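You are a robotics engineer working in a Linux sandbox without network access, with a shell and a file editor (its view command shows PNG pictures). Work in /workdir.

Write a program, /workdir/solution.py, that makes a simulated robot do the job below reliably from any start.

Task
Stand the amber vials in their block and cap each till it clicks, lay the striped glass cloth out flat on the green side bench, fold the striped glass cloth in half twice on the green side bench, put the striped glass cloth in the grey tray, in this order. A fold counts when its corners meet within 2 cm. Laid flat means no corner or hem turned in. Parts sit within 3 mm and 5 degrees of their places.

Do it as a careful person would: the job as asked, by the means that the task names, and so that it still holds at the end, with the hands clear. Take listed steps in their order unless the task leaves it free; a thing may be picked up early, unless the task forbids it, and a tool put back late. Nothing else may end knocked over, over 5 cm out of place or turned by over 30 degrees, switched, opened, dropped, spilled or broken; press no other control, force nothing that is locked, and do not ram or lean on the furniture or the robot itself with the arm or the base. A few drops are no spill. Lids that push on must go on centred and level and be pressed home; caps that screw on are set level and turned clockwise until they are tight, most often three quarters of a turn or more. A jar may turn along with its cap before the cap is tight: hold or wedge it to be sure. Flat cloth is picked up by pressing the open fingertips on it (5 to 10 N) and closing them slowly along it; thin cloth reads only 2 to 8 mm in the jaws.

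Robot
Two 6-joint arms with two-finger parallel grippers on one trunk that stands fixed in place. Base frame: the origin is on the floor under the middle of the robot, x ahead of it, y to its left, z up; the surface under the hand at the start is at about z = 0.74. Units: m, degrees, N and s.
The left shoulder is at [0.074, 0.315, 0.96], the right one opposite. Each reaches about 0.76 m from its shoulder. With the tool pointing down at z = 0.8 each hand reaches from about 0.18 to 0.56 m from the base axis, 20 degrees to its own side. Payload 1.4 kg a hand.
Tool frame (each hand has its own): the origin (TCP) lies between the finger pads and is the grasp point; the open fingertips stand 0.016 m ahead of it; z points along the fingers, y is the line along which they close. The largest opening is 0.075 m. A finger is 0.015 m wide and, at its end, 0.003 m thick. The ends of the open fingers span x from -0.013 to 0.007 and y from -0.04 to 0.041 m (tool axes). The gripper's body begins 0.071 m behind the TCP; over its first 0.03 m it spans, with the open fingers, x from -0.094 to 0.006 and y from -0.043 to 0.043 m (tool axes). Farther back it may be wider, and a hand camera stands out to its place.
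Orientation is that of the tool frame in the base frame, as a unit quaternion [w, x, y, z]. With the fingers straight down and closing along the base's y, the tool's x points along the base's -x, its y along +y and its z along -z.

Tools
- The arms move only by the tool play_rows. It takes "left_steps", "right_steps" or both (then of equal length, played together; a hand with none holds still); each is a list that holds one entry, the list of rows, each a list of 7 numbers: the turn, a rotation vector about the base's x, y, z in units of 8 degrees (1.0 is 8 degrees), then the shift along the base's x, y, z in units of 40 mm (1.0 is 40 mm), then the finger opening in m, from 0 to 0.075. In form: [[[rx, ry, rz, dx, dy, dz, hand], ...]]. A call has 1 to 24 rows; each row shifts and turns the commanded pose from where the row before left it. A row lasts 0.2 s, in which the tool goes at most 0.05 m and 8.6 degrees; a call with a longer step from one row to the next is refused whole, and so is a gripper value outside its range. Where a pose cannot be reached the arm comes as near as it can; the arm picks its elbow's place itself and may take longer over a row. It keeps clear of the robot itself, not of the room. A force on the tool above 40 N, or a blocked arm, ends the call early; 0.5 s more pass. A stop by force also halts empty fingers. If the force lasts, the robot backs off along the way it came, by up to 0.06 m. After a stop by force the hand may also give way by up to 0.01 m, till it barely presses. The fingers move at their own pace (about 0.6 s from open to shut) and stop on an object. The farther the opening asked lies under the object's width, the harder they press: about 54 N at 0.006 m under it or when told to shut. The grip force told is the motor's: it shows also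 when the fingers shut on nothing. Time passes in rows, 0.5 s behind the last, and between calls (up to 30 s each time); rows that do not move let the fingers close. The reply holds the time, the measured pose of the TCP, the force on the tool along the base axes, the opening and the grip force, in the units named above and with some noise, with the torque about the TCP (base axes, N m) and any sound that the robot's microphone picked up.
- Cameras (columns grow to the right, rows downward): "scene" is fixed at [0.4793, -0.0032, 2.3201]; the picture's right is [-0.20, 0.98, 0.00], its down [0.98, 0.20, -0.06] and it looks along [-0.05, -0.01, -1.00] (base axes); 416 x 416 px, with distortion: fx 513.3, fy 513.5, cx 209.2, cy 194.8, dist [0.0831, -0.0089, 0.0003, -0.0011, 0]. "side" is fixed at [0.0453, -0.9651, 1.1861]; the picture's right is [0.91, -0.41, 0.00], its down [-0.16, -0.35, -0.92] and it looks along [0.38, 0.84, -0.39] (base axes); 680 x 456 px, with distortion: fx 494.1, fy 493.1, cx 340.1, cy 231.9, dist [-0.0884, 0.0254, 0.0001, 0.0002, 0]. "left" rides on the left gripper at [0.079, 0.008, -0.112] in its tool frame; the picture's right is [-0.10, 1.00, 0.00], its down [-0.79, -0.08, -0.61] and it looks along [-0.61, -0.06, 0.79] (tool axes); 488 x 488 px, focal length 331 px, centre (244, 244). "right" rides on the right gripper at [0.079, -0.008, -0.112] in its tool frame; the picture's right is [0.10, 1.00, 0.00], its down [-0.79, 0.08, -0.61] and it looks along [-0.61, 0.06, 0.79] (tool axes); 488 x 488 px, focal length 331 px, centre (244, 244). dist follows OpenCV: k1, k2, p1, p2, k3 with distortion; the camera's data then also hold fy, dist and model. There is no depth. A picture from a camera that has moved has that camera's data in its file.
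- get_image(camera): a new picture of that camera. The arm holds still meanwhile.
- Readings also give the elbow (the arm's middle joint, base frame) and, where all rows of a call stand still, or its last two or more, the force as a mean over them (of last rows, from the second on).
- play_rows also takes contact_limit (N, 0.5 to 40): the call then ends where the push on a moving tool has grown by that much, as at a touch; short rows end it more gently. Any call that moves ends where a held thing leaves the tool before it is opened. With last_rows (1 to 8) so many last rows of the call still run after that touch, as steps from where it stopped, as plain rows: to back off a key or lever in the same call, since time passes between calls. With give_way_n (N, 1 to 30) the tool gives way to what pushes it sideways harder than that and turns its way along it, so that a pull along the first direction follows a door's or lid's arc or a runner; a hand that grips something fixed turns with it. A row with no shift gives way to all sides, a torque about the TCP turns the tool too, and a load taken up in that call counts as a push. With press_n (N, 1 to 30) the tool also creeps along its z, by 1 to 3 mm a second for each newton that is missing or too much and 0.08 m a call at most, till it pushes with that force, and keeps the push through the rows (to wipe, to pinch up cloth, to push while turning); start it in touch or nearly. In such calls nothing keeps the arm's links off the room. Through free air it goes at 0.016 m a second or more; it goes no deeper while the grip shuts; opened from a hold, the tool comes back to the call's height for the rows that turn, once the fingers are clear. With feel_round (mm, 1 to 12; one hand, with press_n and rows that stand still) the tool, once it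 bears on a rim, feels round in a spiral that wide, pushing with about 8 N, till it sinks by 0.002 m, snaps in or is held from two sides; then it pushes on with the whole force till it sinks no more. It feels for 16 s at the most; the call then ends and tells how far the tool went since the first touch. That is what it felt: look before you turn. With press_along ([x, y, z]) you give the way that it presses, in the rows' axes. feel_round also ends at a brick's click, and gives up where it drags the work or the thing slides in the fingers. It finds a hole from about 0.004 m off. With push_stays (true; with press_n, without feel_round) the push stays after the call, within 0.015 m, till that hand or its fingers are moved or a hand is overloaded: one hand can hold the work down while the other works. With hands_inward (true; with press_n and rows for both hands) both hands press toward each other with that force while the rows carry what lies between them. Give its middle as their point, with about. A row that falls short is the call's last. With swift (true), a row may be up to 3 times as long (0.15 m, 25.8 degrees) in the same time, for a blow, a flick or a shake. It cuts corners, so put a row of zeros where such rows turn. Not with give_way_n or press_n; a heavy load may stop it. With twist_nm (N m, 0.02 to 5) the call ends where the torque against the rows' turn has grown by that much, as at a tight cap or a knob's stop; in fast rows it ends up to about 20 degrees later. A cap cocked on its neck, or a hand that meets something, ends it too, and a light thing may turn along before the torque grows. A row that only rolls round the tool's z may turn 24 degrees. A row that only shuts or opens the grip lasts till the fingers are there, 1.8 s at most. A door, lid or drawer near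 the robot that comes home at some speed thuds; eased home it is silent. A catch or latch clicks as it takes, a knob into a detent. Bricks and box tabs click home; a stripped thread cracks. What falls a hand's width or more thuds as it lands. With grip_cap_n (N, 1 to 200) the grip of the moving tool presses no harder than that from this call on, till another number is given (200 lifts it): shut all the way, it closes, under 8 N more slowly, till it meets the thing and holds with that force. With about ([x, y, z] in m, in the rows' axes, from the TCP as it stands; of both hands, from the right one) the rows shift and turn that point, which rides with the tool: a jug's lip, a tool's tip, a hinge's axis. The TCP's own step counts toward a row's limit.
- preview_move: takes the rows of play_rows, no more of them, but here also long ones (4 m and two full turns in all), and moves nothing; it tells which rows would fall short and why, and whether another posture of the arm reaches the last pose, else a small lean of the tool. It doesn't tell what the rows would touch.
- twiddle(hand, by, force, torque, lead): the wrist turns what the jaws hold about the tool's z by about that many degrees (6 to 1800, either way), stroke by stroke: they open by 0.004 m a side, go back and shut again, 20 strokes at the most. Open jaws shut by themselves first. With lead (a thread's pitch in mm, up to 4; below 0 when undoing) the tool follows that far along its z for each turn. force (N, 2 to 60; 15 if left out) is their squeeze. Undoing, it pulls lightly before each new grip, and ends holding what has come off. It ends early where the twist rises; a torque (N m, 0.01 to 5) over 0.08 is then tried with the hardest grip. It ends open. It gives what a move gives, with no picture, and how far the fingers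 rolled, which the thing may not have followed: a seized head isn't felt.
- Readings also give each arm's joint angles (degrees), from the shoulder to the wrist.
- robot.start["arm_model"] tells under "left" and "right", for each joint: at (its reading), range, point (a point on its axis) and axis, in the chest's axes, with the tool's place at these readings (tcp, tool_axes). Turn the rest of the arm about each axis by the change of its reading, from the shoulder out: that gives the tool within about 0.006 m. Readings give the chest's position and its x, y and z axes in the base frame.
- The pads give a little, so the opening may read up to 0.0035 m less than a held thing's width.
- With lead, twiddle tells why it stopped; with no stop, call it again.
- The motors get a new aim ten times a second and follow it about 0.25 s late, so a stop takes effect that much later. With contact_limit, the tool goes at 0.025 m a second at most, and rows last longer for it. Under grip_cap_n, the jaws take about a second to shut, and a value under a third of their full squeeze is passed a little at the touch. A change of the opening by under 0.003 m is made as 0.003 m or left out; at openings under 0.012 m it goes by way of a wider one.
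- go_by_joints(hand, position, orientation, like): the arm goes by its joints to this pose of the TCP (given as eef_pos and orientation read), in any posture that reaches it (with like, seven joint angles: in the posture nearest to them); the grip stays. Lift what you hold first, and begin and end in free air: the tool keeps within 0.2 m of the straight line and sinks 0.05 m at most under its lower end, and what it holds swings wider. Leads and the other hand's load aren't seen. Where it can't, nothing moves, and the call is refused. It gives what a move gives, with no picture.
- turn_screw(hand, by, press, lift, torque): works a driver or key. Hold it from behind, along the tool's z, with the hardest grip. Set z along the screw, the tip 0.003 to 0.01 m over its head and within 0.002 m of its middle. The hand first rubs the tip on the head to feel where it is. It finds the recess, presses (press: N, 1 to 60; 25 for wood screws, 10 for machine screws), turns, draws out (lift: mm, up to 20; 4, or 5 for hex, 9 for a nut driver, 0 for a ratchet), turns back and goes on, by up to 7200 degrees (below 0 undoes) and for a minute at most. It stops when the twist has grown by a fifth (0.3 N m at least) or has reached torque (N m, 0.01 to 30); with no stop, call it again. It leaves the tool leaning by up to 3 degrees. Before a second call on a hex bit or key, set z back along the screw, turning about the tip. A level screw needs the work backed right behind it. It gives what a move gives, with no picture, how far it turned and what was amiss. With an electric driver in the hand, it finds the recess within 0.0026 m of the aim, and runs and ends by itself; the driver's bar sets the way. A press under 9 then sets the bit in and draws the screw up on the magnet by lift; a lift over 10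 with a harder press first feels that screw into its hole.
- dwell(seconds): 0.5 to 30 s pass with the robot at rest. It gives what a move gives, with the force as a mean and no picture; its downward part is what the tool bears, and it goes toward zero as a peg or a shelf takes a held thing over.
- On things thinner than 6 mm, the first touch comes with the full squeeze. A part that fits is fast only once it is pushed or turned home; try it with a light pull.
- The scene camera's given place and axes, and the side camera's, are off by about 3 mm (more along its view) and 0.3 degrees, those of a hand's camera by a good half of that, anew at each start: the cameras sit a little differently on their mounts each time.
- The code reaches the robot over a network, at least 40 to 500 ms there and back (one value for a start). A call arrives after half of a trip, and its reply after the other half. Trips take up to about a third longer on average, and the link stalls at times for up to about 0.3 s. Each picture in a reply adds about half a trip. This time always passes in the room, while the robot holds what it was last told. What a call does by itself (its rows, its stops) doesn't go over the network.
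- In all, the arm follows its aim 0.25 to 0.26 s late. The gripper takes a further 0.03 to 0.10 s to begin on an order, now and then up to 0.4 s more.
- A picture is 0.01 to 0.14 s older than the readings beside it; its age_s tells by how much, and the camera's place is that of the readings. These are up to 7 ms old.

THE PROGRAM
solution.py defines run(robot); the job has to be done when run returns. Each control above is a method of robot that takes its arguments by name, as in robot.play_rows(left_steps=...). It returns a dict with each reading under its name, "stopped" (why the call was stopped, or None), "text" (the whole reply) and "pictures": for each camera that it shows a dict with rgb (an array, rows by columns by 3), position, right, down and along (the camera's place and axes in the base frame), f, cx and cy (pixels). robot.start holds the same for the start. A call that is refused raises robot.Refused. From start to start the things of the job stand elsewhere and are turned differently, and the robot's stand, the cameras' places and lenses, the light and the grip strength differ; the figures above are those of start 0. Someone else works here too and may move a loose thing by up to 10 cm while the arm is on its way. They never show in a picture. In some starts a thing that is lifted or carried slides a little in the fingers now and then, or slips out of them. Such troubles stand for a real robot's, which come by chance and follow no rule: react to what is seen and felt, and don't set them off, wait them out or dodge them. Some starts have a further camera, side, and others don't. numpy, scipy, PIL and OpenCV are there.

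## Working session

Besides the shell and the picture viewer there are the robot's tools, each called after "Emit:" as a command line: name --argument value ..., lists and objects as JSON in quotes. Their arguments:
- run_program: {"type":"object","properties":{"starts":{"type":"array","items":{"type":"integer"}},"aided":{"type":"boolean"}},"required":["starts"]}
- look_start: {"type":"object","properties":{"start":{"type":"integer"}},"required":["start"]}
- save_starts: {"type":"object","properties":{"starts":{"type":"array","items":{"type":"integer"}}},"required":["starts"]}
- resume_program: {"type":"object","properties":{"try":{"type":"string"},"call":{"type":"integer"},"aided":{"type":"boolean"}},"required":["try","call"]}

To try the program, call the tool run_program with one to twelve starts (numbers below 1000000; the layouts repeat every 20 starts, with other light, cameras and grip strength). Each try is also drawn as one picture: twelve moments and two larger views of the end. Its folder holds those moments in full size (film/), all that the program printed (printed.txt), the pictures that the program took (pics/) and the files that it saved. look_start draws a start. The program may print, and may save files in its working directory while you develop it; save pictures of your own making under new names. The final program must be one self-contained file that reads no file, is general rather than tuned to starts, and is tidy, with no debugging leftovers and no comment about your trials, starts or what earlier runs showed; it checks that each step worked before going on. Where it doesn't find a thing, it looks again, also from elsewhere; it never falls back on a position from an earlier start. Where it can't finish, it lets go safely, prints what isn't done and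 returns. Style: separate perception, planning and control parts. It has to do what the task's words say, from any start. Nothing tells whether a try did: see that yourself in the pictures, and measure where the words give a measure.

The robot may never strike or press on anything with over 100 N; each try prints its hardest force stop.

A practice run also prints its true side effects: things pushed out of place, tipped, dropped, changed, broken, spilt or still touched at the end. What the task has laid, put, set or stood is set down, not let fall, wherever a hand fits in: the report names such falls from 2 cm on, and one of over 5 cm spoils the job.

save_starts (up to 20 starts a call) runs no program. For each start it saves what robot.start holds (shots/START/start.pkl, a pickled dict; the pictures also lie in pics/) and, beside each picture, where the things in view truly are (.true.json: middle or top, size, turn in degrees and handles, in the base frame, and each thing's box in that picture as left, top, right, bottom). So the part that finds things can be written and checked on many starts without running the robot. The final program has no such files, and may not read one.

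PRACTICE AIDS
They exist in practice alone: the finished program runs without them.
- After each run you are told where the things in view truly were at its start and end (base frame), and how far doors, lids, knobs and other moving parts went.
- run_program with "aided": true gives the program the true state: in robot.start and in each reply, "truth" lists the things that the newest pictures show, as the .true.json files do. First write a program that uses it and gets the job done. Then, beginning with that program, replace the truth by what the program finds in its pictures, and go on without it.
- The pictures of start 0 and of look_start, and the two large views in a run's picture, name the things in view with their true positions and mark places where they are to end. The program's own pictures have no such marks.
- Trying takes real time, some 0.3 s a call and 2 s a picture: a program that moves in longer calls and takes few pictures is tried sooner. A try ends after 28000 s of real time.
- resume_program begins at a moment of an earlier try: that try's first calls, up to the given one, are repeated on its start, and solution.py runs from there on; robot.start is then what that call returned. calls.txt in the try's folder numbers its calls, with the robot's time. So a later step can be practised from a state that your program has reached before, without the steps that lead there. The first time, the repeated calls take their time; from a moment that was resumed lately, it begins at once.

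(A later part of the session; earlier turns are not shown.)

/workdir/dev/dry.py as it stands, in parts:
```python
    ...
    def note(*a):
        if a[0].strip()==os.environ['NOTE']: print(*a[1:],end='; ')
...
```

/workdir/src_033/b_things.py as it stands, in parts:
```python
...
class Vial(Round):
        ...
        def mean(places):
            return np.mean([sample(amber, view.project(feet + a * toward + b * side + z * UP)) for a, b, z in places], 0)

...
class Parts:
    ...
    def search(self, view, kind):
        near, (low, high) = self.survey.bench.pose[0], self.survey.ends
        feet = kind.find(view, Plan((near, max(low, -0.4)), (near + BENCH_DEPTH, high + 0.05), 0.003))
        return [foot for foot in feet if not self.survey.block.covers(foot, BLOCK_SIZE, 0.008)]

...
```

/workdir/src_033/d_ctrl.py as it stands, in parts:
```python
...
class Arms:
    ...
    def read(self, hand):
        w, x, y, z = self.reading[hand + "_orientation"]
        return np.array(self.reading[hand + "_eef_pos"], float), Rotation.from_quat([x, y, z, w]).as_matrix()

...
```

```bash
cd /workdir && cat > dev/t_f5.py <<'E'
import re,sys,glob,numpy as np
def C(l): return np.array(eval(re.search(r'\[\[.*\]\]',l).group(0)),float)
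I=lambda v:str(np.round(v).astype(int).tolist()).replace(' ','')
rows=[]
for d in sorted(glob.glob('/workdir/runs/033_start*')):
    L=open(d+'/note.txt',errors='ignore').read().split('\n'); last=None; cur=None; k=0
    for l in L:
        if l.startswith('FOLD 1'): k=0
        if l.startswith(('FOLD 2','TRIAL')):
            k+=1; b=last; o=np.argsort(b[:,1]); top,bot=o[:2],o[2:]; order=np.r_[bot[np.argsort(b[bot,2])],top[np.argsort(-b[top,2])]]
            cur=dict(key=l.split()[-3:],s='%s k%d right %s '%(d[-3:],k,I(b[order[2]]-b[order[3]])),b=b); rows.append(cur)
        if l.startswith(('V ','FOLD 1','STOW')): cur=None
        if cur and l.startswith('  lifted'): cur['s']+='op %.1f '%(1e3*float(re.findall(r'0\.\d+',l)[0]))
        if cur and l.startswith('  pressed') and 'pr' not in cur: cur['pr']=1; cur['s']+=re.sub(r'array|\s','',l[10:])+' '
        if l.startswith('T ') and '[[' in l:
            c=C(l)
            if cur and l.split()[1]=='nipped': cur['s']+='#%s nipped '%l.split()[3]+' '.join(I(c[i]-b[i]) for i in order[2:])+' '
            if cur and l.split()[1] in('held','laid'): cur['s']+='held '+' '.join(I(c[i]-c[order[0]]) for i in order[2:])
            if l.split()[1]=='look': last=c
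for r in sorted(rows,key=lambda r:r['key']): print(*r['key'],r['s'])
E
python3 dev/t_f5.py | cut -c1-200
```

```text
0.048 A 0.015 538 k1 right [8,-1,2] ('l',([-4.,0.,-2.]),([1.,26.]),14.9) op 3.6 #414 nipped [-21,23,49] [-23,18,14] held [-11,8,28] [-37,-16,39]
0.048 B 0.0 534 k1 right [2,17,17] ('l',([-1.,-1.,4.]),([3.,27.]),16.1) op 3.8 held [-20,-22,33] [-36,-51,24]
0.048 B 0.0 535 k3 right [-18,-1,0] ('l',([-0.,1.,-1.]),([-5.,18.]),13.9) op 4.1 #538 nipped [-8,34,6] [-10,28,5] held [-19,-58,17] [-2,-47,14]
0.048 B 0.015 534 k3 right [-3,-3,0] ('l',([-1.,-1.,3.]),([24.,24.]),17.7) op 6.1 #539 nipped [-22,22,6] [-22,17,6] held [-4,-42,34] [-2,-32,40]
0.048 B 0.015 536 k1 right [-1,4,7] ('l',([-2.,0.,2.]),([2.,27.]),17.4) op 3.4 #406 nipped [-14,19,24] [-20,11,12] held [2,-19,31] [-16,-29,37]
0.048 B 0.015 538 k4 right [-21,-34,2] ('l',([-2.,0.,-2.]),([-4.,19.]),14.1) op 4.3 #510 nipped [-11,23,17] [-4,10,17] held [-27,-40,33] [-3,-18,22]
0.048 B 0.015 539 k2 right [4,2,1] ('l',([-3.,1.,-0.]),([7.,18.]),16.1) op 3.6 #520 nipped [-12,27,22] [-14,24,18] held [-2,-33,29] [-7,-44,32]
0.048 C 0.0 532 k1 right [-5,-1,0] ('l',([-2.,1.,3.]),([0.,21.]),16.7) op 5.4 #479 nipped [-20,3,9] [-7,11,27] held [-19,-36,43] [-4,-22,42]
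0.048 C 0.0 533 k2 right [12,-33,8] ('l',([-1.,-2.,1.]),([-1.,18.]),15.7) op 3.8 #651 nipped [-7,39,11] [2,30,15] held [-11,-46,30] [-22,-32,11]
0.048 C 0.0 541 k1 right [16,-5,3] ('l',([-3.,0.,3.]),([-1.,22.]),18.2) op 6.2 #582 nipped [-5,16,23] [-2,22,17] held [0,-26,33] [-13,-28,32]
0.048 C 0.0 542 k1 right [16,-21,0] ('l',([-2.,-0.,1.]),([-1.,20.]),17.1) op 2.2 held [-7,-8,28] [-23,-46,19]
0.048 C 0.015 537 k1 right [18,-19,4] ('l',([0.,0.,-0.]),([-1.,22.]),14.5) op 2.2 #578 nipped [-27,10,12] [-21,14,0] held [-9,-25,19] [-45,-44,8]
0.048 C 0.015 541 k4 right [-19,-11,12] ('l',([-2.,-2.,1.]),([4.,18.]),17.2) op 2.9 held [-10,-37,35] [13,-34,30]
0.048 C 0.015 543 k2 right [3,2,2] ('l',([-1.,-2.,2.]),([1.,18.]),16.7) op 4.2 #554 nipped [-11,25,33] [-13,22,24] held [3,-35,29] [-2,-43,28]
0.06 A 0.0 532 k3 right [-12,-6,4] ('l',([-0.,0.,2.]),([6.,18.]),15.3) op 8.4 #540 nipped [-37,21,-2] [-19,21,19] held [-35,-82,46] [-7,-55,30]
0.06 A 0.0 535 k2 right [15,-3,0] ('l',([-2.,1.,-0.]),([-9.,18.]),17.3) op 5.2 #510 nipped [-13,31,7] [-16,40,11] held [-2,-55,17] [-20,-58,21]
0.06 A 0.0 537 k2 right [32,-23,2] ('l',([-4.,3.,-0.]),([-17.,18.]),15.9) op 4.0 #610 nipped [-3,15,28] [9,14,7] held [-19,-16,4] [-39,-44,16]
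0.06 A 0.0 541 k2 right [-9,-2,0] ('l',([-2.,2.,2.]),([4.,19.]),16.6) op 3.5 #614 nipped [-32,20,17] [-16,18,26] held [-34,-66,32] [-1,-19,32]
0.06 A 0.015 539 k1 right [-19,-4,0] ('l',([-5.,2.,0.]),([3.,20.]),15.3) op 6.0 held [-10,-39,35] [2,-33,32]
0.06 A 0.015 542 k2 right [4,1,1] ('l',([-1.,-1.,0.]),([6.,18.]),14.3) op 3.4 #403 nipped [-29,33,27] [-16,45,25] held [-3,-42,27] [-10,-46,28]
0.06 B 0.0 533 k3 right [-4,31,5] ('l',([-2.,-2.,1.]),([5.,18.]),15.2) op 3.4 held [-13,-42,9] [-3,-52,28]
0.06 B 0.0 543 k1 right [3,1,6] ('l',([-3.,-0.,2.]),([-1.,18.]),17.9) op 6.5 #524 nipped [-19,17,8] [-16,19,11] held [5,-45,31] [0,-57,30]
0.06 B 0.015 540 k1 right [-3,-1,0] ('l',([-1.,-2.,2.]),([0.,20.]),15.4) op 3.6 #513 nipped [-18,34,-4] [-12,27,26] held [-9,-41,37] [8,-38,23]
0.06 B 0.015 543 k4 right [16,26,4] ('l',([-2.,-0.,1.]),([12.,18.]),15.2) op 3.4 #617 nipped [-15,29,31] [-26,37,10] held [8,-45,37] [-22,-62,36]
0.06 C 0.0 535 k4 right [-14,-1,0] ('l',([-2.,2.,-1.]),([11.,18.]),15.0) op 4.9 #571 nipped [-22,48,10] [-21,40,6] held [-8,-62,22] [2,-60,20]
0.06 C 0.0 537 k1 right [-5,-11,0] ('l',([0.,-1.,-1.]),([4.,18.]),15.6) op 3.7 held [-23,-82,12] [-12,-52,20]
0.06 C 0.0 538 k3 right [-26,-39,2] ('l',([1.,0.,-1.]),([-11.,18.]),14.5) op 3.5 #478 nipped [-19,10,8] [-12,-12,5] held [-22,-60,32] [-6,-17,21]
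0.06 C 0.015 534 k1 right [4,-1,1] ('l',([-3.,4.,4.]),([1.,26.]),19.0) op 3.8 #475 nipped [-8,29,30] [-13,24,23] held [3,-37,29] [-8,-42,38]
0.06 C 0.015 536 k3 right [11,8,3] ('l',([-3.,1.,1.]),([1.,20.]),16.0) op 4.7 #466 nipped [-5,33,22] [-9,46,18] held [7,-41,28] [-8,-45,22]
0.06 C 0.015 538 k1 right [-23,-13,4] ('l',([-2.,2.,-1.]),([0.,23.]),14.0) op 2.7 held [-32,-35,30] [-11,-57,8]
0.06 C 0.015 539 k3 right [-4,-19,2] ('l',([-2.,-0.,-1.]),([-9.,18.]),15.5) op 4.4 #548 nipped [0,36,20] [2,33,20] held [-12,-44,30] [-6,-42,15]
0.072 A 0.0 536 k4 right [23,5,8] ('l',([-1.,-1.,1.]),([4.,18.]),16.3) op 5.9 #495 nipped [-8,35,27] [1,45,29] held [4,-44,29] [-9,-50,26]
0.072 A 0.0 543 k3 right [3,3,1] ('l',([-3.,-1.,2.]),([6.,18.]),17.6) op 3.0 #587 nipped [-18,38,17] [-26,36,5] held [0,-65,31] [-17,-85,23]
0.072 A 0.015 534 k2 right [3,1,1] ('l',([1.,-1.,3.]),([6.,20.]),15.6) op 3.8 #508 nipped [-10,54,13] [-16,48,12] held [-2,-63,22] [-12,-72,28]
0.072 B 0.0 532 k2 right [-5,-3,2] ('l',([-0.,0.,2.]),([2.,18.]),15.9) op 5.9 #510 nipped [-46,37,-2] [-39,37,0] held [-35,-93,27] [-24,-84,26]
0.072 B 0.0 533 k1 right [2,-4,9] ('l',([-3.,3.,1.]),([1.,20.]),15.9) op 3.4 #623 nipped [-11,35,11] [-11,55,15] held [0,-57,27] [-10,-52,9]
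0.072 B 0.0 538 k2 right [-14,-1,3] ('l',([-7.,4.,-1.]),([-21.,18.]),15.7) op 2.8 #445 nipped [-14,23,18] [-16,16,11] held [-27,-59,39] [-8,-30,16]
0.072 B 0.0 541 k3 right [-17,-7,9] ('l',([-4.,-0.,2.]),([7.,18.]),16.3) op 3.1 #642 nipped [-28,32,5] [-31,18,19] held [-19,-64,38] [6,-50,17]
0.072 B 0.015 537 k3 right [27,-14,0] ('l',([-2.,0.,-1.]),([-4.,18.]),12.4) op 4.3 #641 nipped [-2,48,22] [8,37,18] held [-19,-56,22] [-38,-58,20]
0.072 B 0.015 540 k2 right [-4,-2,1] ('l',([-1.,-1.,1.]),([4.,18.]),16.1) op 3.6 #543 nipped [-34,37,23] [-20,42,19] held [-10,-88,34] [11,-37,9]
0.072 B 0.015 542 k1 right [-4,-1,0] ('l',([-2.,-1.,0.]),([-3.,18.]),17.3) op 3.7 #375 nipped [-4,48,10] [-8,42,27] held [-2,-54,33] [-3,-30,34]
0.072 C 0.0 532 k4 right [-8,-29,5] ('l',([-3.,0.,2.]),([10.,18.]),15.6) op 4.9 #569 nipped [-50,22,-5] [-32,10,21] held [-21,-94,21] [2,-39,33]
0.072 C 0.0 536 k2 right [9,-1,2] ('l',([-1.,0.,1.]),([-20.,18.]),15.9) op 4.6 #434 nipped [-7,18,17] [-12,27,15] held [-12,-61,18] [-25,-60,38]
0.072 C 0.0 539 k1 right [4,1,1] ('l',([-3.,1.,0.]),([-3.,18.]),15.6) op 3.2 #488 nipped [-19,22,15] [-16,26,15] held [1,-63,23] [-7,-66,34]
0.072 C 0.015 535 k1 right [11,-1,0] ('l',([-2.,1.,-0.]),([-1.,18.]),13.3) op 4.9 #481 nipped [-12,35,16] [-20,31,20] held [3,-65,28] [-16,-68,30]
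```

```bash
cd /workdir && diff src_032/c_uplan.py src/c_uplan.py | head -40; diff src_032/d_ucloth.py src/d_ucloth.py; sed -n '/def fold_across/,/tips.release/p' src_031/e_ucloth.py src_032/e_ucloth.py; cat dev/f2t.py; ls runs/033_start543 | head -60 | tr '\n' ' '
```

```text
10c10
< MOST_TWIST, PINCH_TILT, CLEAN_CORNER = 108.0, 18.0, 0.8
---
> MOST_TWIST, PINCH_TILT, CLEAN_CORNER = 108.0, 18.0, 0.77
159,160c159
<     return [start + share * (end - start) + (0, 0, height, 0, 0, -55 * share)
<             for share, height in ((0.25, 0.076), (0.5, 0.12), (0.75, 0.08), (0.92, 0.042), (1, 0.011))]
---
>     return [start + share * (end - start) + (0, 0, height, 0, 0, -roll) for share, height, roll in OPT["path"]]
238c237
<             yield Grasp(1 + corner.match + 2 * end.match + hem / 2 - 2 * abs(length - CLOTH_LENGTH), tips, side)
---
>             yield Grasp(0.4 + corner.match + 3 * end.match + hem / 2 - 5 * min(abs(length - CLOTH_LENGTH), 0.05), tips, side)
275c274
<         return quad.is_flat(np.interp(self.open_looks, (4, 10), (CLEAN_CORNER, 0.55)))
---
>         return quad.is_flat(np.interp(self.open_looks, (2, 7), (CLEAN_CORNER, 0.55)))
314,315c313,314
<     def worked(self, grasp):
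<         self.widest, self.misses, self.shunned, self.free = self.widest * abs(grasp.side), 0, [], vec(-1, -1, 1, 1) * grasp.side > 0
---
>     def worked(self, grasp, trailed):
>         self.widest, self.misses, self.shunned, self.free = self.widest * abs(grasp.side), 0, [], vec(-1, -1, 1, 1) * trailed > 0
    def fold_across(self, quad):
        """Nips the right end of the doubled cloth and lays it on the left end, looking on the way where that has got to."""
        tips, hand, (edge, inward), (hem, back) = self.tips, "left", quad.end(-1, OPT["ahead"]), quad.end(1, OPT["ahead"])
        nip = Nip(self.models[hand], edge, inward)
        tips.pinch({hand: nip.place}, nip.wide, OPT["press"], nip.sweep)
        start = shifted(nip.place, nip.sweep)
        end = vec(*(hem + (nip.depth - OPT["bias"]) * back), bearing(-back) - 90, start[4], 0)
        note("  nip", np.round(edge * 1e3), np.round(hem * 1e3), np.round(start, 3), np.round(end, 3)); mark_places({0: end})
        *path, last = plan_turnover(start, end)
        tips.carry(*[{hand: place} for place in path[:3]], speed=0.12)
        truth("turned", hand)
        tips.carry(*[{hand: place} for place in path[3:]], speed=0.1)
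        self.arms.settle(hand, within=0.002)
        offset = edge_offset(self.arms.picture(hand), hem, back)
        truth("over", hand); note("  offset %.1f" % (offset * 1e3))
        tips.carry({hand: shifted(last, offset * back)}, speed=0.1)
        self.arms.settle(hand, within=0.002)
        truth("laid", hand); note("  at", np.round((tips.tip(hand) - end[:3] - offset * back) * 1e3))
        tips.release(hand)
    def fold_across(self, quad):
        """Nips the right end of the doubled cloth and lays it on the left end, looking on the way where that has got to."""
        tips, hand, (edge, inward), (hem, back) = self.tips, "left", quad.end(-1, OPT["ahead"]), quad.end(1, OPT["ahead"])
        nip = Nip(self.models[hand], edge, inward)
        tips.pinch({hand: nip.place}, nip.wide, OPT["press"], nip.sweep)
        start = shifted(nip.place, nip.sweep)
        end = vec(*(hem + (nip.depth - OPT["bias"]) * back), bearing(-back) - 90, start[4], 0)
        note("  nip", np.round(edge * 1e3), np.round(hem * 1e3), np.round(start, 3), np.round(end, 3)); mark_places({0: end})
        *path, last = plan_turnover(start, end)
        tips.carry(*[{hand: place} for place in path[:2]], speed=0.12)
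        tips.carry(*[{hand: place} for place in path[2:]], speed=0.1)
        self.arms.settle(hand, within=0.002)
        offset = edge_offset(self.arms.picture(hand), hem, back)
        truth("over", hand); note("  offset %.1f" % (offset * 1e3))
        tips.carry({hand: shifted(last, 0.5 * offset * back + 0.004 * AHEAD)}, speed=0.1)
        self.arms.settle(hand, within=0.002)
        truth("laid", hand); note("  at", np.round((tips.tip(hand) - end[:3]) * 1e3))
        tips.release(hand)
# f2t.py RUN starts...: before, over, laid (hand camera), side view, after
import glob,cv2,numpy as np,re,sys
rows=[]; S=300
for s in sys.argv[2:]:
    d='/workdir/runs/%s_start%s'%(sys.argv[1],s); L=open(d+'/note.txt',errors='ignore').read().split('\n'); row=None
    def pic(tag,n,cam='left'):
        fs=[f for f in glob.glob(d+'/s*_%s_%s.png'%(tag,cam)) if abs(int(re.findall(r's(\d+)_'+tag,f)[0])-n)<4]
        if not fs: return np.zeros((S,S,3),np.uint8)
        return cv2.resize(cv2.imread(fs[0])[:400,44:444],(S,S))
    for l in L:
        if l.startswith('FOLD 2'): row=[]
        if row is not None and l.startswith(('T nipped','T turned','T over','T laid')): row.append(pic(l.split()[1],int(l.split()[3])))
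        if row is not None and l.startswith('T look'):
            im=cv2.imread(d+'/m%04d.jpg'%int(l.split()[3])); h,w=im.shape[:2]; b=cv2.resize(im[h//2-110:h//2+110,w//2-150:w//2+150],(410,S)); cv2.putText(b,s+':'+l.split()[3],(4,20),0,.6,(0,255,255),2); row.append(b)
            rows.append(np.hstack(row)); row=None
W=max(r.shape[1] for r in rows); rows=[np.pad(r,((0,0),(0,W-r.shape[1]),(0,0))) for r in rows]
k=2 if W<1050 else 1; rows+=[rows[0]*0]*(-len(rows)%k)
cv2.imwrite('/workdir/dev/m0.png',np.vstack([np.hstack(rows[i:i+k]) for i in range(0,len(rows),k)]))
c0531.jpg c0564.jpg c0596.jpg c0624.jpg calls.txt d039_up.png d043_up.png d047_up.png d054_up.png d057_up.png d074_up.png d078_up.png d082_up.png d101_up.png d104_up.png d108_up.png d115_up.png d119_up.png d155_up.png d159_up.png d162_up.png d182_up.png d186_up.png d207_up.png d211_up.png d215_up.png d234_up.png d236_up.png d260_up.png d264_up.png d266_up.png film film.png log.pkl looks.pkl m0325.jpg m0342.jpg m0365.jpg m0393.jpg m0412.jpg m0429.jpg m0458.jpg m0478.jpg m0495.jpg m0516.jpg m0544.jpg m0578.jpg m0609.jpg m0637.jpg note.txt pics printed.txt s522_nipped_side.png s523_nipped_left.png s552_nipped_side.png s553_nipped_left.png s585_nipped_side.png s586_nipped_left.png s615_nipped_side.png s616_nipped_left.png 
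```

```bash
cd /workdir && python3 - <<'E'
import glob,cv2,numpy as np,re
ims=[]
for s,n in ((538,414),(535,538),(534,539),(536,406),(539,520),(532,479),(541,582),(543,554)):
    d='runs/033_start%d'%s
    f=[f for f in glob.glob(d+'/c*.jpg') if 0<int(f[-8:-4])-n<14][0]
    g=[f for f in glob.glob(d+'/s*_nipped_left.png') if abs(int(re.findall(r's(\d+)_n',f)[0])-n)<4][0]
    a=cv2.resize(cv2.imread(g)[100:400,94:394],(300,300)); b=cv2.resize(cv2.imread(f),(386,300)); cv2.putText(a,'%d:%d'%(s,n),(4,20),0,.6,(0,255,255),2)
    ims.append(np.hstack([a,b]))
cv2.imwrite('dev/m0.png',np.vstack([np.hstack(ims[i:i+2]) for i in range(0,8,2)]))
E
```

```text
(no output)
```

View /workdir/dev/m0.png

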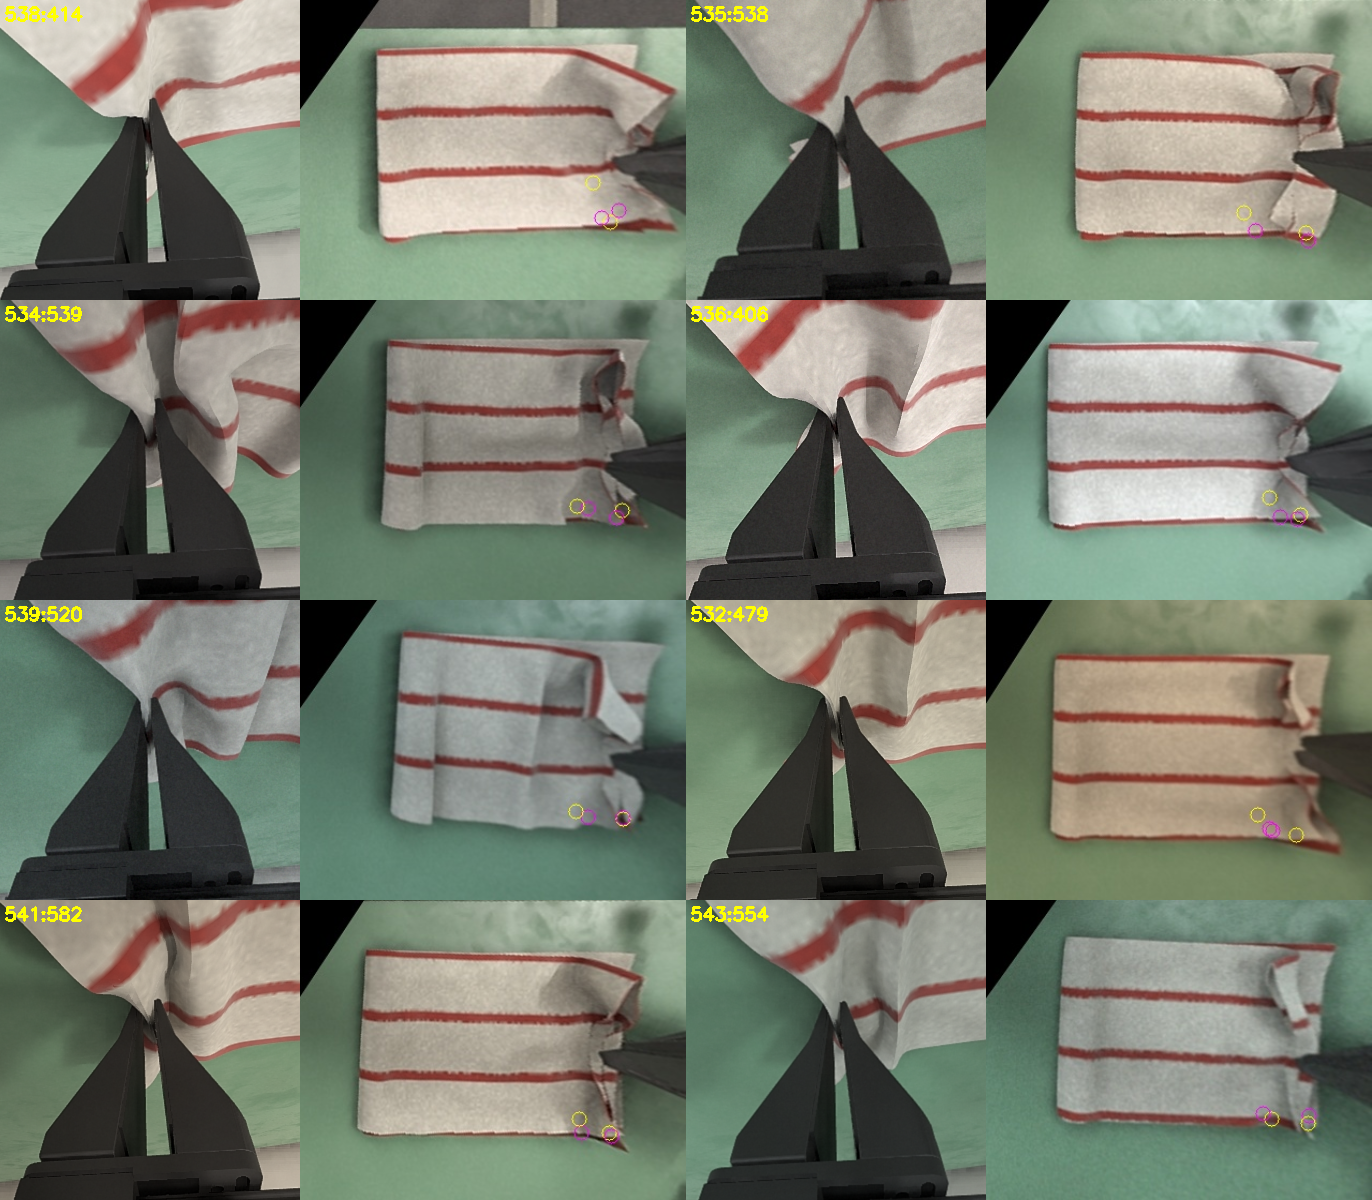

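```bash
cd /workdir && cat > dev/t_f6.py <<'E'
import re,sys,glob,numpy as np
def C(l): return np.array(eval(re.search(r'\[\[.*\]\]',l).group(0)),float)
I=lambda v:str(np.round(v).astype(int).tolist()).replace(' ','')
for run in sys.argv[1:]:
  for d in sorted(glob.glob('/workdir/runs/%s_start*'%run)):
    L=open(d+'/note.txt',errors='ignore').read().split('\n'); last=None; cur=None; k=0
    for l in L:
        if l.startswith('Q '): q=re.sub(r'\s+',' ',l[2:]).replace('. ',' ').replace('0.','.')
        if l.startswith('FOLD 1'):
            k+=1; b=last; o=np.argsort(-b[:,1]); ends=[e[np.argsort(b[e,0])] for e in (o[:2],o[2:])]; cur='%s r%d #%s %s red-%s'%(d[-3:],k,n,q,'near' if ends[0][0] in(0,3) else 'far')
        if cur and l.startswith('  midline'):
            m=C(l); cur+=' aim '+' '.join(I(m[i]-b[ends[i]].mean(0)[:2]) for i in (0,1))
        if cur and l.startswith('  pressed') and 'pr' not in cur: cur+=' pr '+' '.join(I(np.array(x.split(','),float)) for x in re.findall(r"', array\(\[([^\]]*)\]",l))
        if cur and l.startswith('  lifted'): cur+=' op '+'/'.join('%.1f'%(1e3*float(x)) for x in re.findall(r'0\.\d+',l))
        if l.startswith('T ') and '[[' in l:
            c=C(l)
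            if cur and l.split()[1]=='turned': cur+='\n        hang '+' '.join(I(c[e[0]]-c[e[1]]) for e in ends)
            if l.split()[1]=='look':
                last=c; n=l.split()[3]
                if cur: print(cur,' laid #'+n,*[I(c[e[0]]-c[e[1]]) for e in ends]); cur=None
E
python3 dev/t_f6.py 032 033
```

```text
520 r1 #496 1.00 [456 322 471 329.] [.92 .34 .9 .84] 14 3  red-far aim [2,0] [-12,-12] pr [-1,0,1] [2,1,1] op 2.1/2.1
        hang [-3,-1,-3] [-8,28,12]  laid #523 [-4,-1,0] [-17,26,-9]
521 r1 #450 .99 [468 330 472 328.] [.88 .95 .78 .66] 7 5  red-far aim [0,4] [-1,0] pr [-1,2,1] [0,-1,0] op 2.4/2.0
        hang [-14,2,-1] [-12,4,0]  laid #470 [-2,3,-4] [-6,2,-1]
522 r1 #376 .99 [470 324 470 33.] [.92 .91 .88 .79] 8 5  red-far aim [2,5] [-4,0] pr [0,1,0] [0,-1,1] op 2.1/2.1
        hang [-26,6,0] [-3,3,1]  laid #398 [0,7,-12] [-4,1,-1]
523 r1 #412 .99 [470 328 474 326.] [.88 .9 .91 .94] 5 5 flat red-near aim [1,1] [-3,-2] pr [-1,-1,-1] [1,-1,1] op 2.2/2.2
        hang [-24,2,-2] [-11,3,4]  laid #439 [-2,4,-9] [-7,1,-4]
524 r1 #576 .97 [460 328 470 322.] [.91 .97 .9 .86] 7 5 flat red-far aim [0,2] [-2,-4] pr [-1,1,1] [-1,-1,1] op 2.4/2.4
        hang [-9,5,-4] [-1,7,-1]  laid #598 [-1,3,-6] [-1,6,-1]
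525 r1 #489 .98 [466 332 422 33.] [.88 .87 .95 .58] 33 2  red-far aim [20,25] [-2,2] pr [-1,0,0] [-2,1,-1] op 2.1/2.0
        hang [-24,17,-13] [-3,6,3]  laid #515 [16,24,-13] [-6,2,-1]
526 r1 #594 .96 [466 330 474 295.] [.29 .93 .96 .58] 10 2  red-near aim [-16,4] [-2,-2] pr [-1,0,1] [-1,-1,2] op 2.2/2.2
        hang [-3,3,-5] [-21,4,2]  laid #616 [-6,-2,1] [-5,4,-1]
527 r1 #384 .99 [466 332 472 33.] [.91 .9 .87 .91] 6 4 flat red-near aim [-2,3] [-5,-4] pr [0,0,0] [-1,-1,1] op 2.2/2.2
        hang [-9,3,2] [-22,5,-1]  laid #404 [-10,4,-1] [-4,4,-7]
528 r1 #630 .98 [468 330 418 338.] [.9 .93 .9 0 ] 44 2  red-far aim [30,32] [-2,-4] pr [0,-1,2] [0,-1,-1] op 2.0/2.0
        hang [-8,8,-3] [-7,3,1]  laid #651 [7,9,-2] [-6,1,0]
529 r1 #468 .98 [456 334 448 321.] [.94 .95 .91 0 ] 24 6  red-far aim [14,16] [0,-6] pr [-2,1,0] [0,0,2] op 2.2/2.2
        hang [-37,24,-21] [-22,10,1]  laid #494 [19,34,-13] [-1,5,-8]
530 r1 #488 .99 [468 324 470 324.] [.92 .91 .84 .86] 9 2 flat red-far aim [-2,2] [-3,0] pr [0,1,0] [-1,-1,0] op 2.1/2.3
        hang [-14,9,-2] [-8,7,1]  laid #510 [-1,10,-7] [-5,6,-3]
531 r1 #606 .90 [466 332 472 276.] [-.27 .92 .85 .76] 13 16  red-near aim [-40,-6] [-2,-2] pr [-2,0,2] [-1,1,0] op 2.2/2.2
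        hang [-2,-3,3] [-20,1,2]  laid #628 [-4,0,-1] [-4,3,-3]
532 r1 #450 .99 [466 326 453 331.] [.89 .95 .93 .58] 18 4  red-far aim [6,15] [-6,0] pr [0,1,1] [-1,0,1] op 2.2/2.2
        hang [-27,29,-11] [-12,-1,5]  laid #471 [7,26,-6] [-5,-1,0]
533 r1 #592 .97 [469 282 448 332.] [ .9 0 .77 -.33] 44 13  red-near aim [8,10] [-19,-18] pr [0,1,-2] [-1,1,0] op 2.3/2.3
        hang [-3,14,-6] [-15,16,6]  laid #614 [6,14,-3] [-2,4,-9]
534 r1 #446 .99 [468 328 470 324.] [.84 .93 .82 .75] 6 2  red-far aim [0,6] [-4,-2] pr [0,1,1] [1,-1,1] op 2.2/2.2
        hang [-19,1,0] [-13,4,0]  laid #467 [-7,6,-12] [-4,1,-1]
534 r2 #658 .99 [472 334 462 322.] [.91 .93 .82 .78] 10 9  red-near aim [0,0] [2,-10] pr [0,0,2] [-1,-2,1] op 2.2/2.2
        hang [-13,-5,4] [-29,-11,-4]  laid #678 [-3,-4,-2] [-2,-17,-17]
535 r1 #452 1.00 [468 328 476 33.] [.9 .95 .92 .89] 6 3 flat red-far aim [-4,1] [-6,0] pr [0,0,1] [0,1,1] op 2.3/2.3
        hang [-11,0,1] [-11,4,2]  laid #473 [-7,-1,0] [-11,1,0]
536 r1 #371 .98 [464 334 468 33.] [.92 .96 .9 .95] 10 5 flat red-far aim [0,-1] [0,-12] pr [-1,0,2] [0,-1,0] op 2.1/2.5
        hang [-38,5,-3] [-19,-1,-4]  laid #396 [-4,3,-11] [1,-4,-7]
537 r1 #549 1.00 [460 326 468 332.] [.92 .73 .8 .89] 12 2  red-near aim [2,2] [-4,-10] pr [0,0,0] [0,1,0] op 2.2/2.1
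        hang [-2,9,1] [-30,16,8]  laid #569 [-6,8,1] [-18,19,-4]
537 r2 #888 .95 [452 312 460 318.] [.85 .56 .54 .9 ] 15 6  red-far aim [-5,2] [5,-11] pr [0,0,0] [1,1,0] op 2.2/2.2
        hang [-21,-11,1] [-26,2,0]  laid #910 [-9,-5,-10] [-5,-11,0]
538 r1 #379 .98 [466 323 466 334.] [.91 .95 .9 .75] 11 8  red-far aim [4,9] [-6,2] pr [-1,0,0] [1,1,1] op 2.1/2.2
        hang [-34,8,-4] [-15,6,6]  laid #406 [2,8,-17] [-8,1,-2]
538 r2 #693 .97 [462 319 466 327.] [.83 .9 .89 .84] 9 4 flat red-far aim [4,4] [4,-2] pr [0,0,0] [0,-1,1] op 2.2/2.5
        hang [-19,14,-2] [-34,15,-28]  laid #713 [-1,14,-5] [23,13,-4]
539 r1 #460 .99 [466 328 468 322.] [.93 .93 .92 .87] 9 3 flat red-far aim [7,4] [-6,1] pr [-1,0,0] [-1,1,-1] op 2.0/2.0
        hang [-26,3,-10] [-12,2,1]  laid #480 [4,3,-12] [-4,-1,-1]
539 r2 #703 .97 [468 326 466 324.] [.9 .89 .8 .93] 7 5 flat red-far aim [8,4] [-1,-1] pr [-1,0,0] [-1,0,-1] op 2.8/2.4
        hang [-20,1,-20] [-9,0,5]  laid #723 [17,-1,-9] [-19,-4,0]
540 r1 #484 .99 [462 332 470 318.] [.92 .96 .88 .67] 13 5  red-far aim [0,4] [-3,-4] pr [-2,0,1] [1,0,0] op 2.3/2.3
        hang [-32,-2,-4] [-6,4,-2]  laid #504 [-5,0,-8] [-3,-1,0]
541 r1 #552 1.00 [464 332 472 326.] [.92 .87 .92 .88] 9 4 flat red-far aim [-1,0] [-4,-5] pr [0,0,1] [0,1,2] op 2.1/2.1
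        hang [-6,-1,-1] [-3,12,11]  laid #574 [-3,-1,-2] [-16,5,-3]
542 r1 #347 .97 [463 330 464 32.] [.93 .93 .92 .83] 8 6 flat red-far aim [4,2] [2,2] pr [0,-1,0] [-1,0,1] op 2.2/2.2
        hang [-13,0,1] [-6,1,-1]  laid #367 [-4,-3,-2] [-4,-1,0]
542 r2 #731 .95 [456 315 458 335.] [.96 .65 .14 .83] 11 11  red-far aim [4,3] [3,-6] pr [1,0,1] [0,0,0] op 2.2/2.2
        hang [-36,8,-2] [-12,22,4]  laid #757 [-1,11,-11] [-16,21,0]
543 r1 #495 .98 [414 345 464 33.] [.91 0 .92 .92] 48 5  red-near aim [2,0] [-32,-37] pr [-1,0,-2] [-1,1,1] op 2.3/1.9
        hang [-3,1,0] [-4,7,2]  laid #516 [-6,2,-6] [-3,-1,-6]
```

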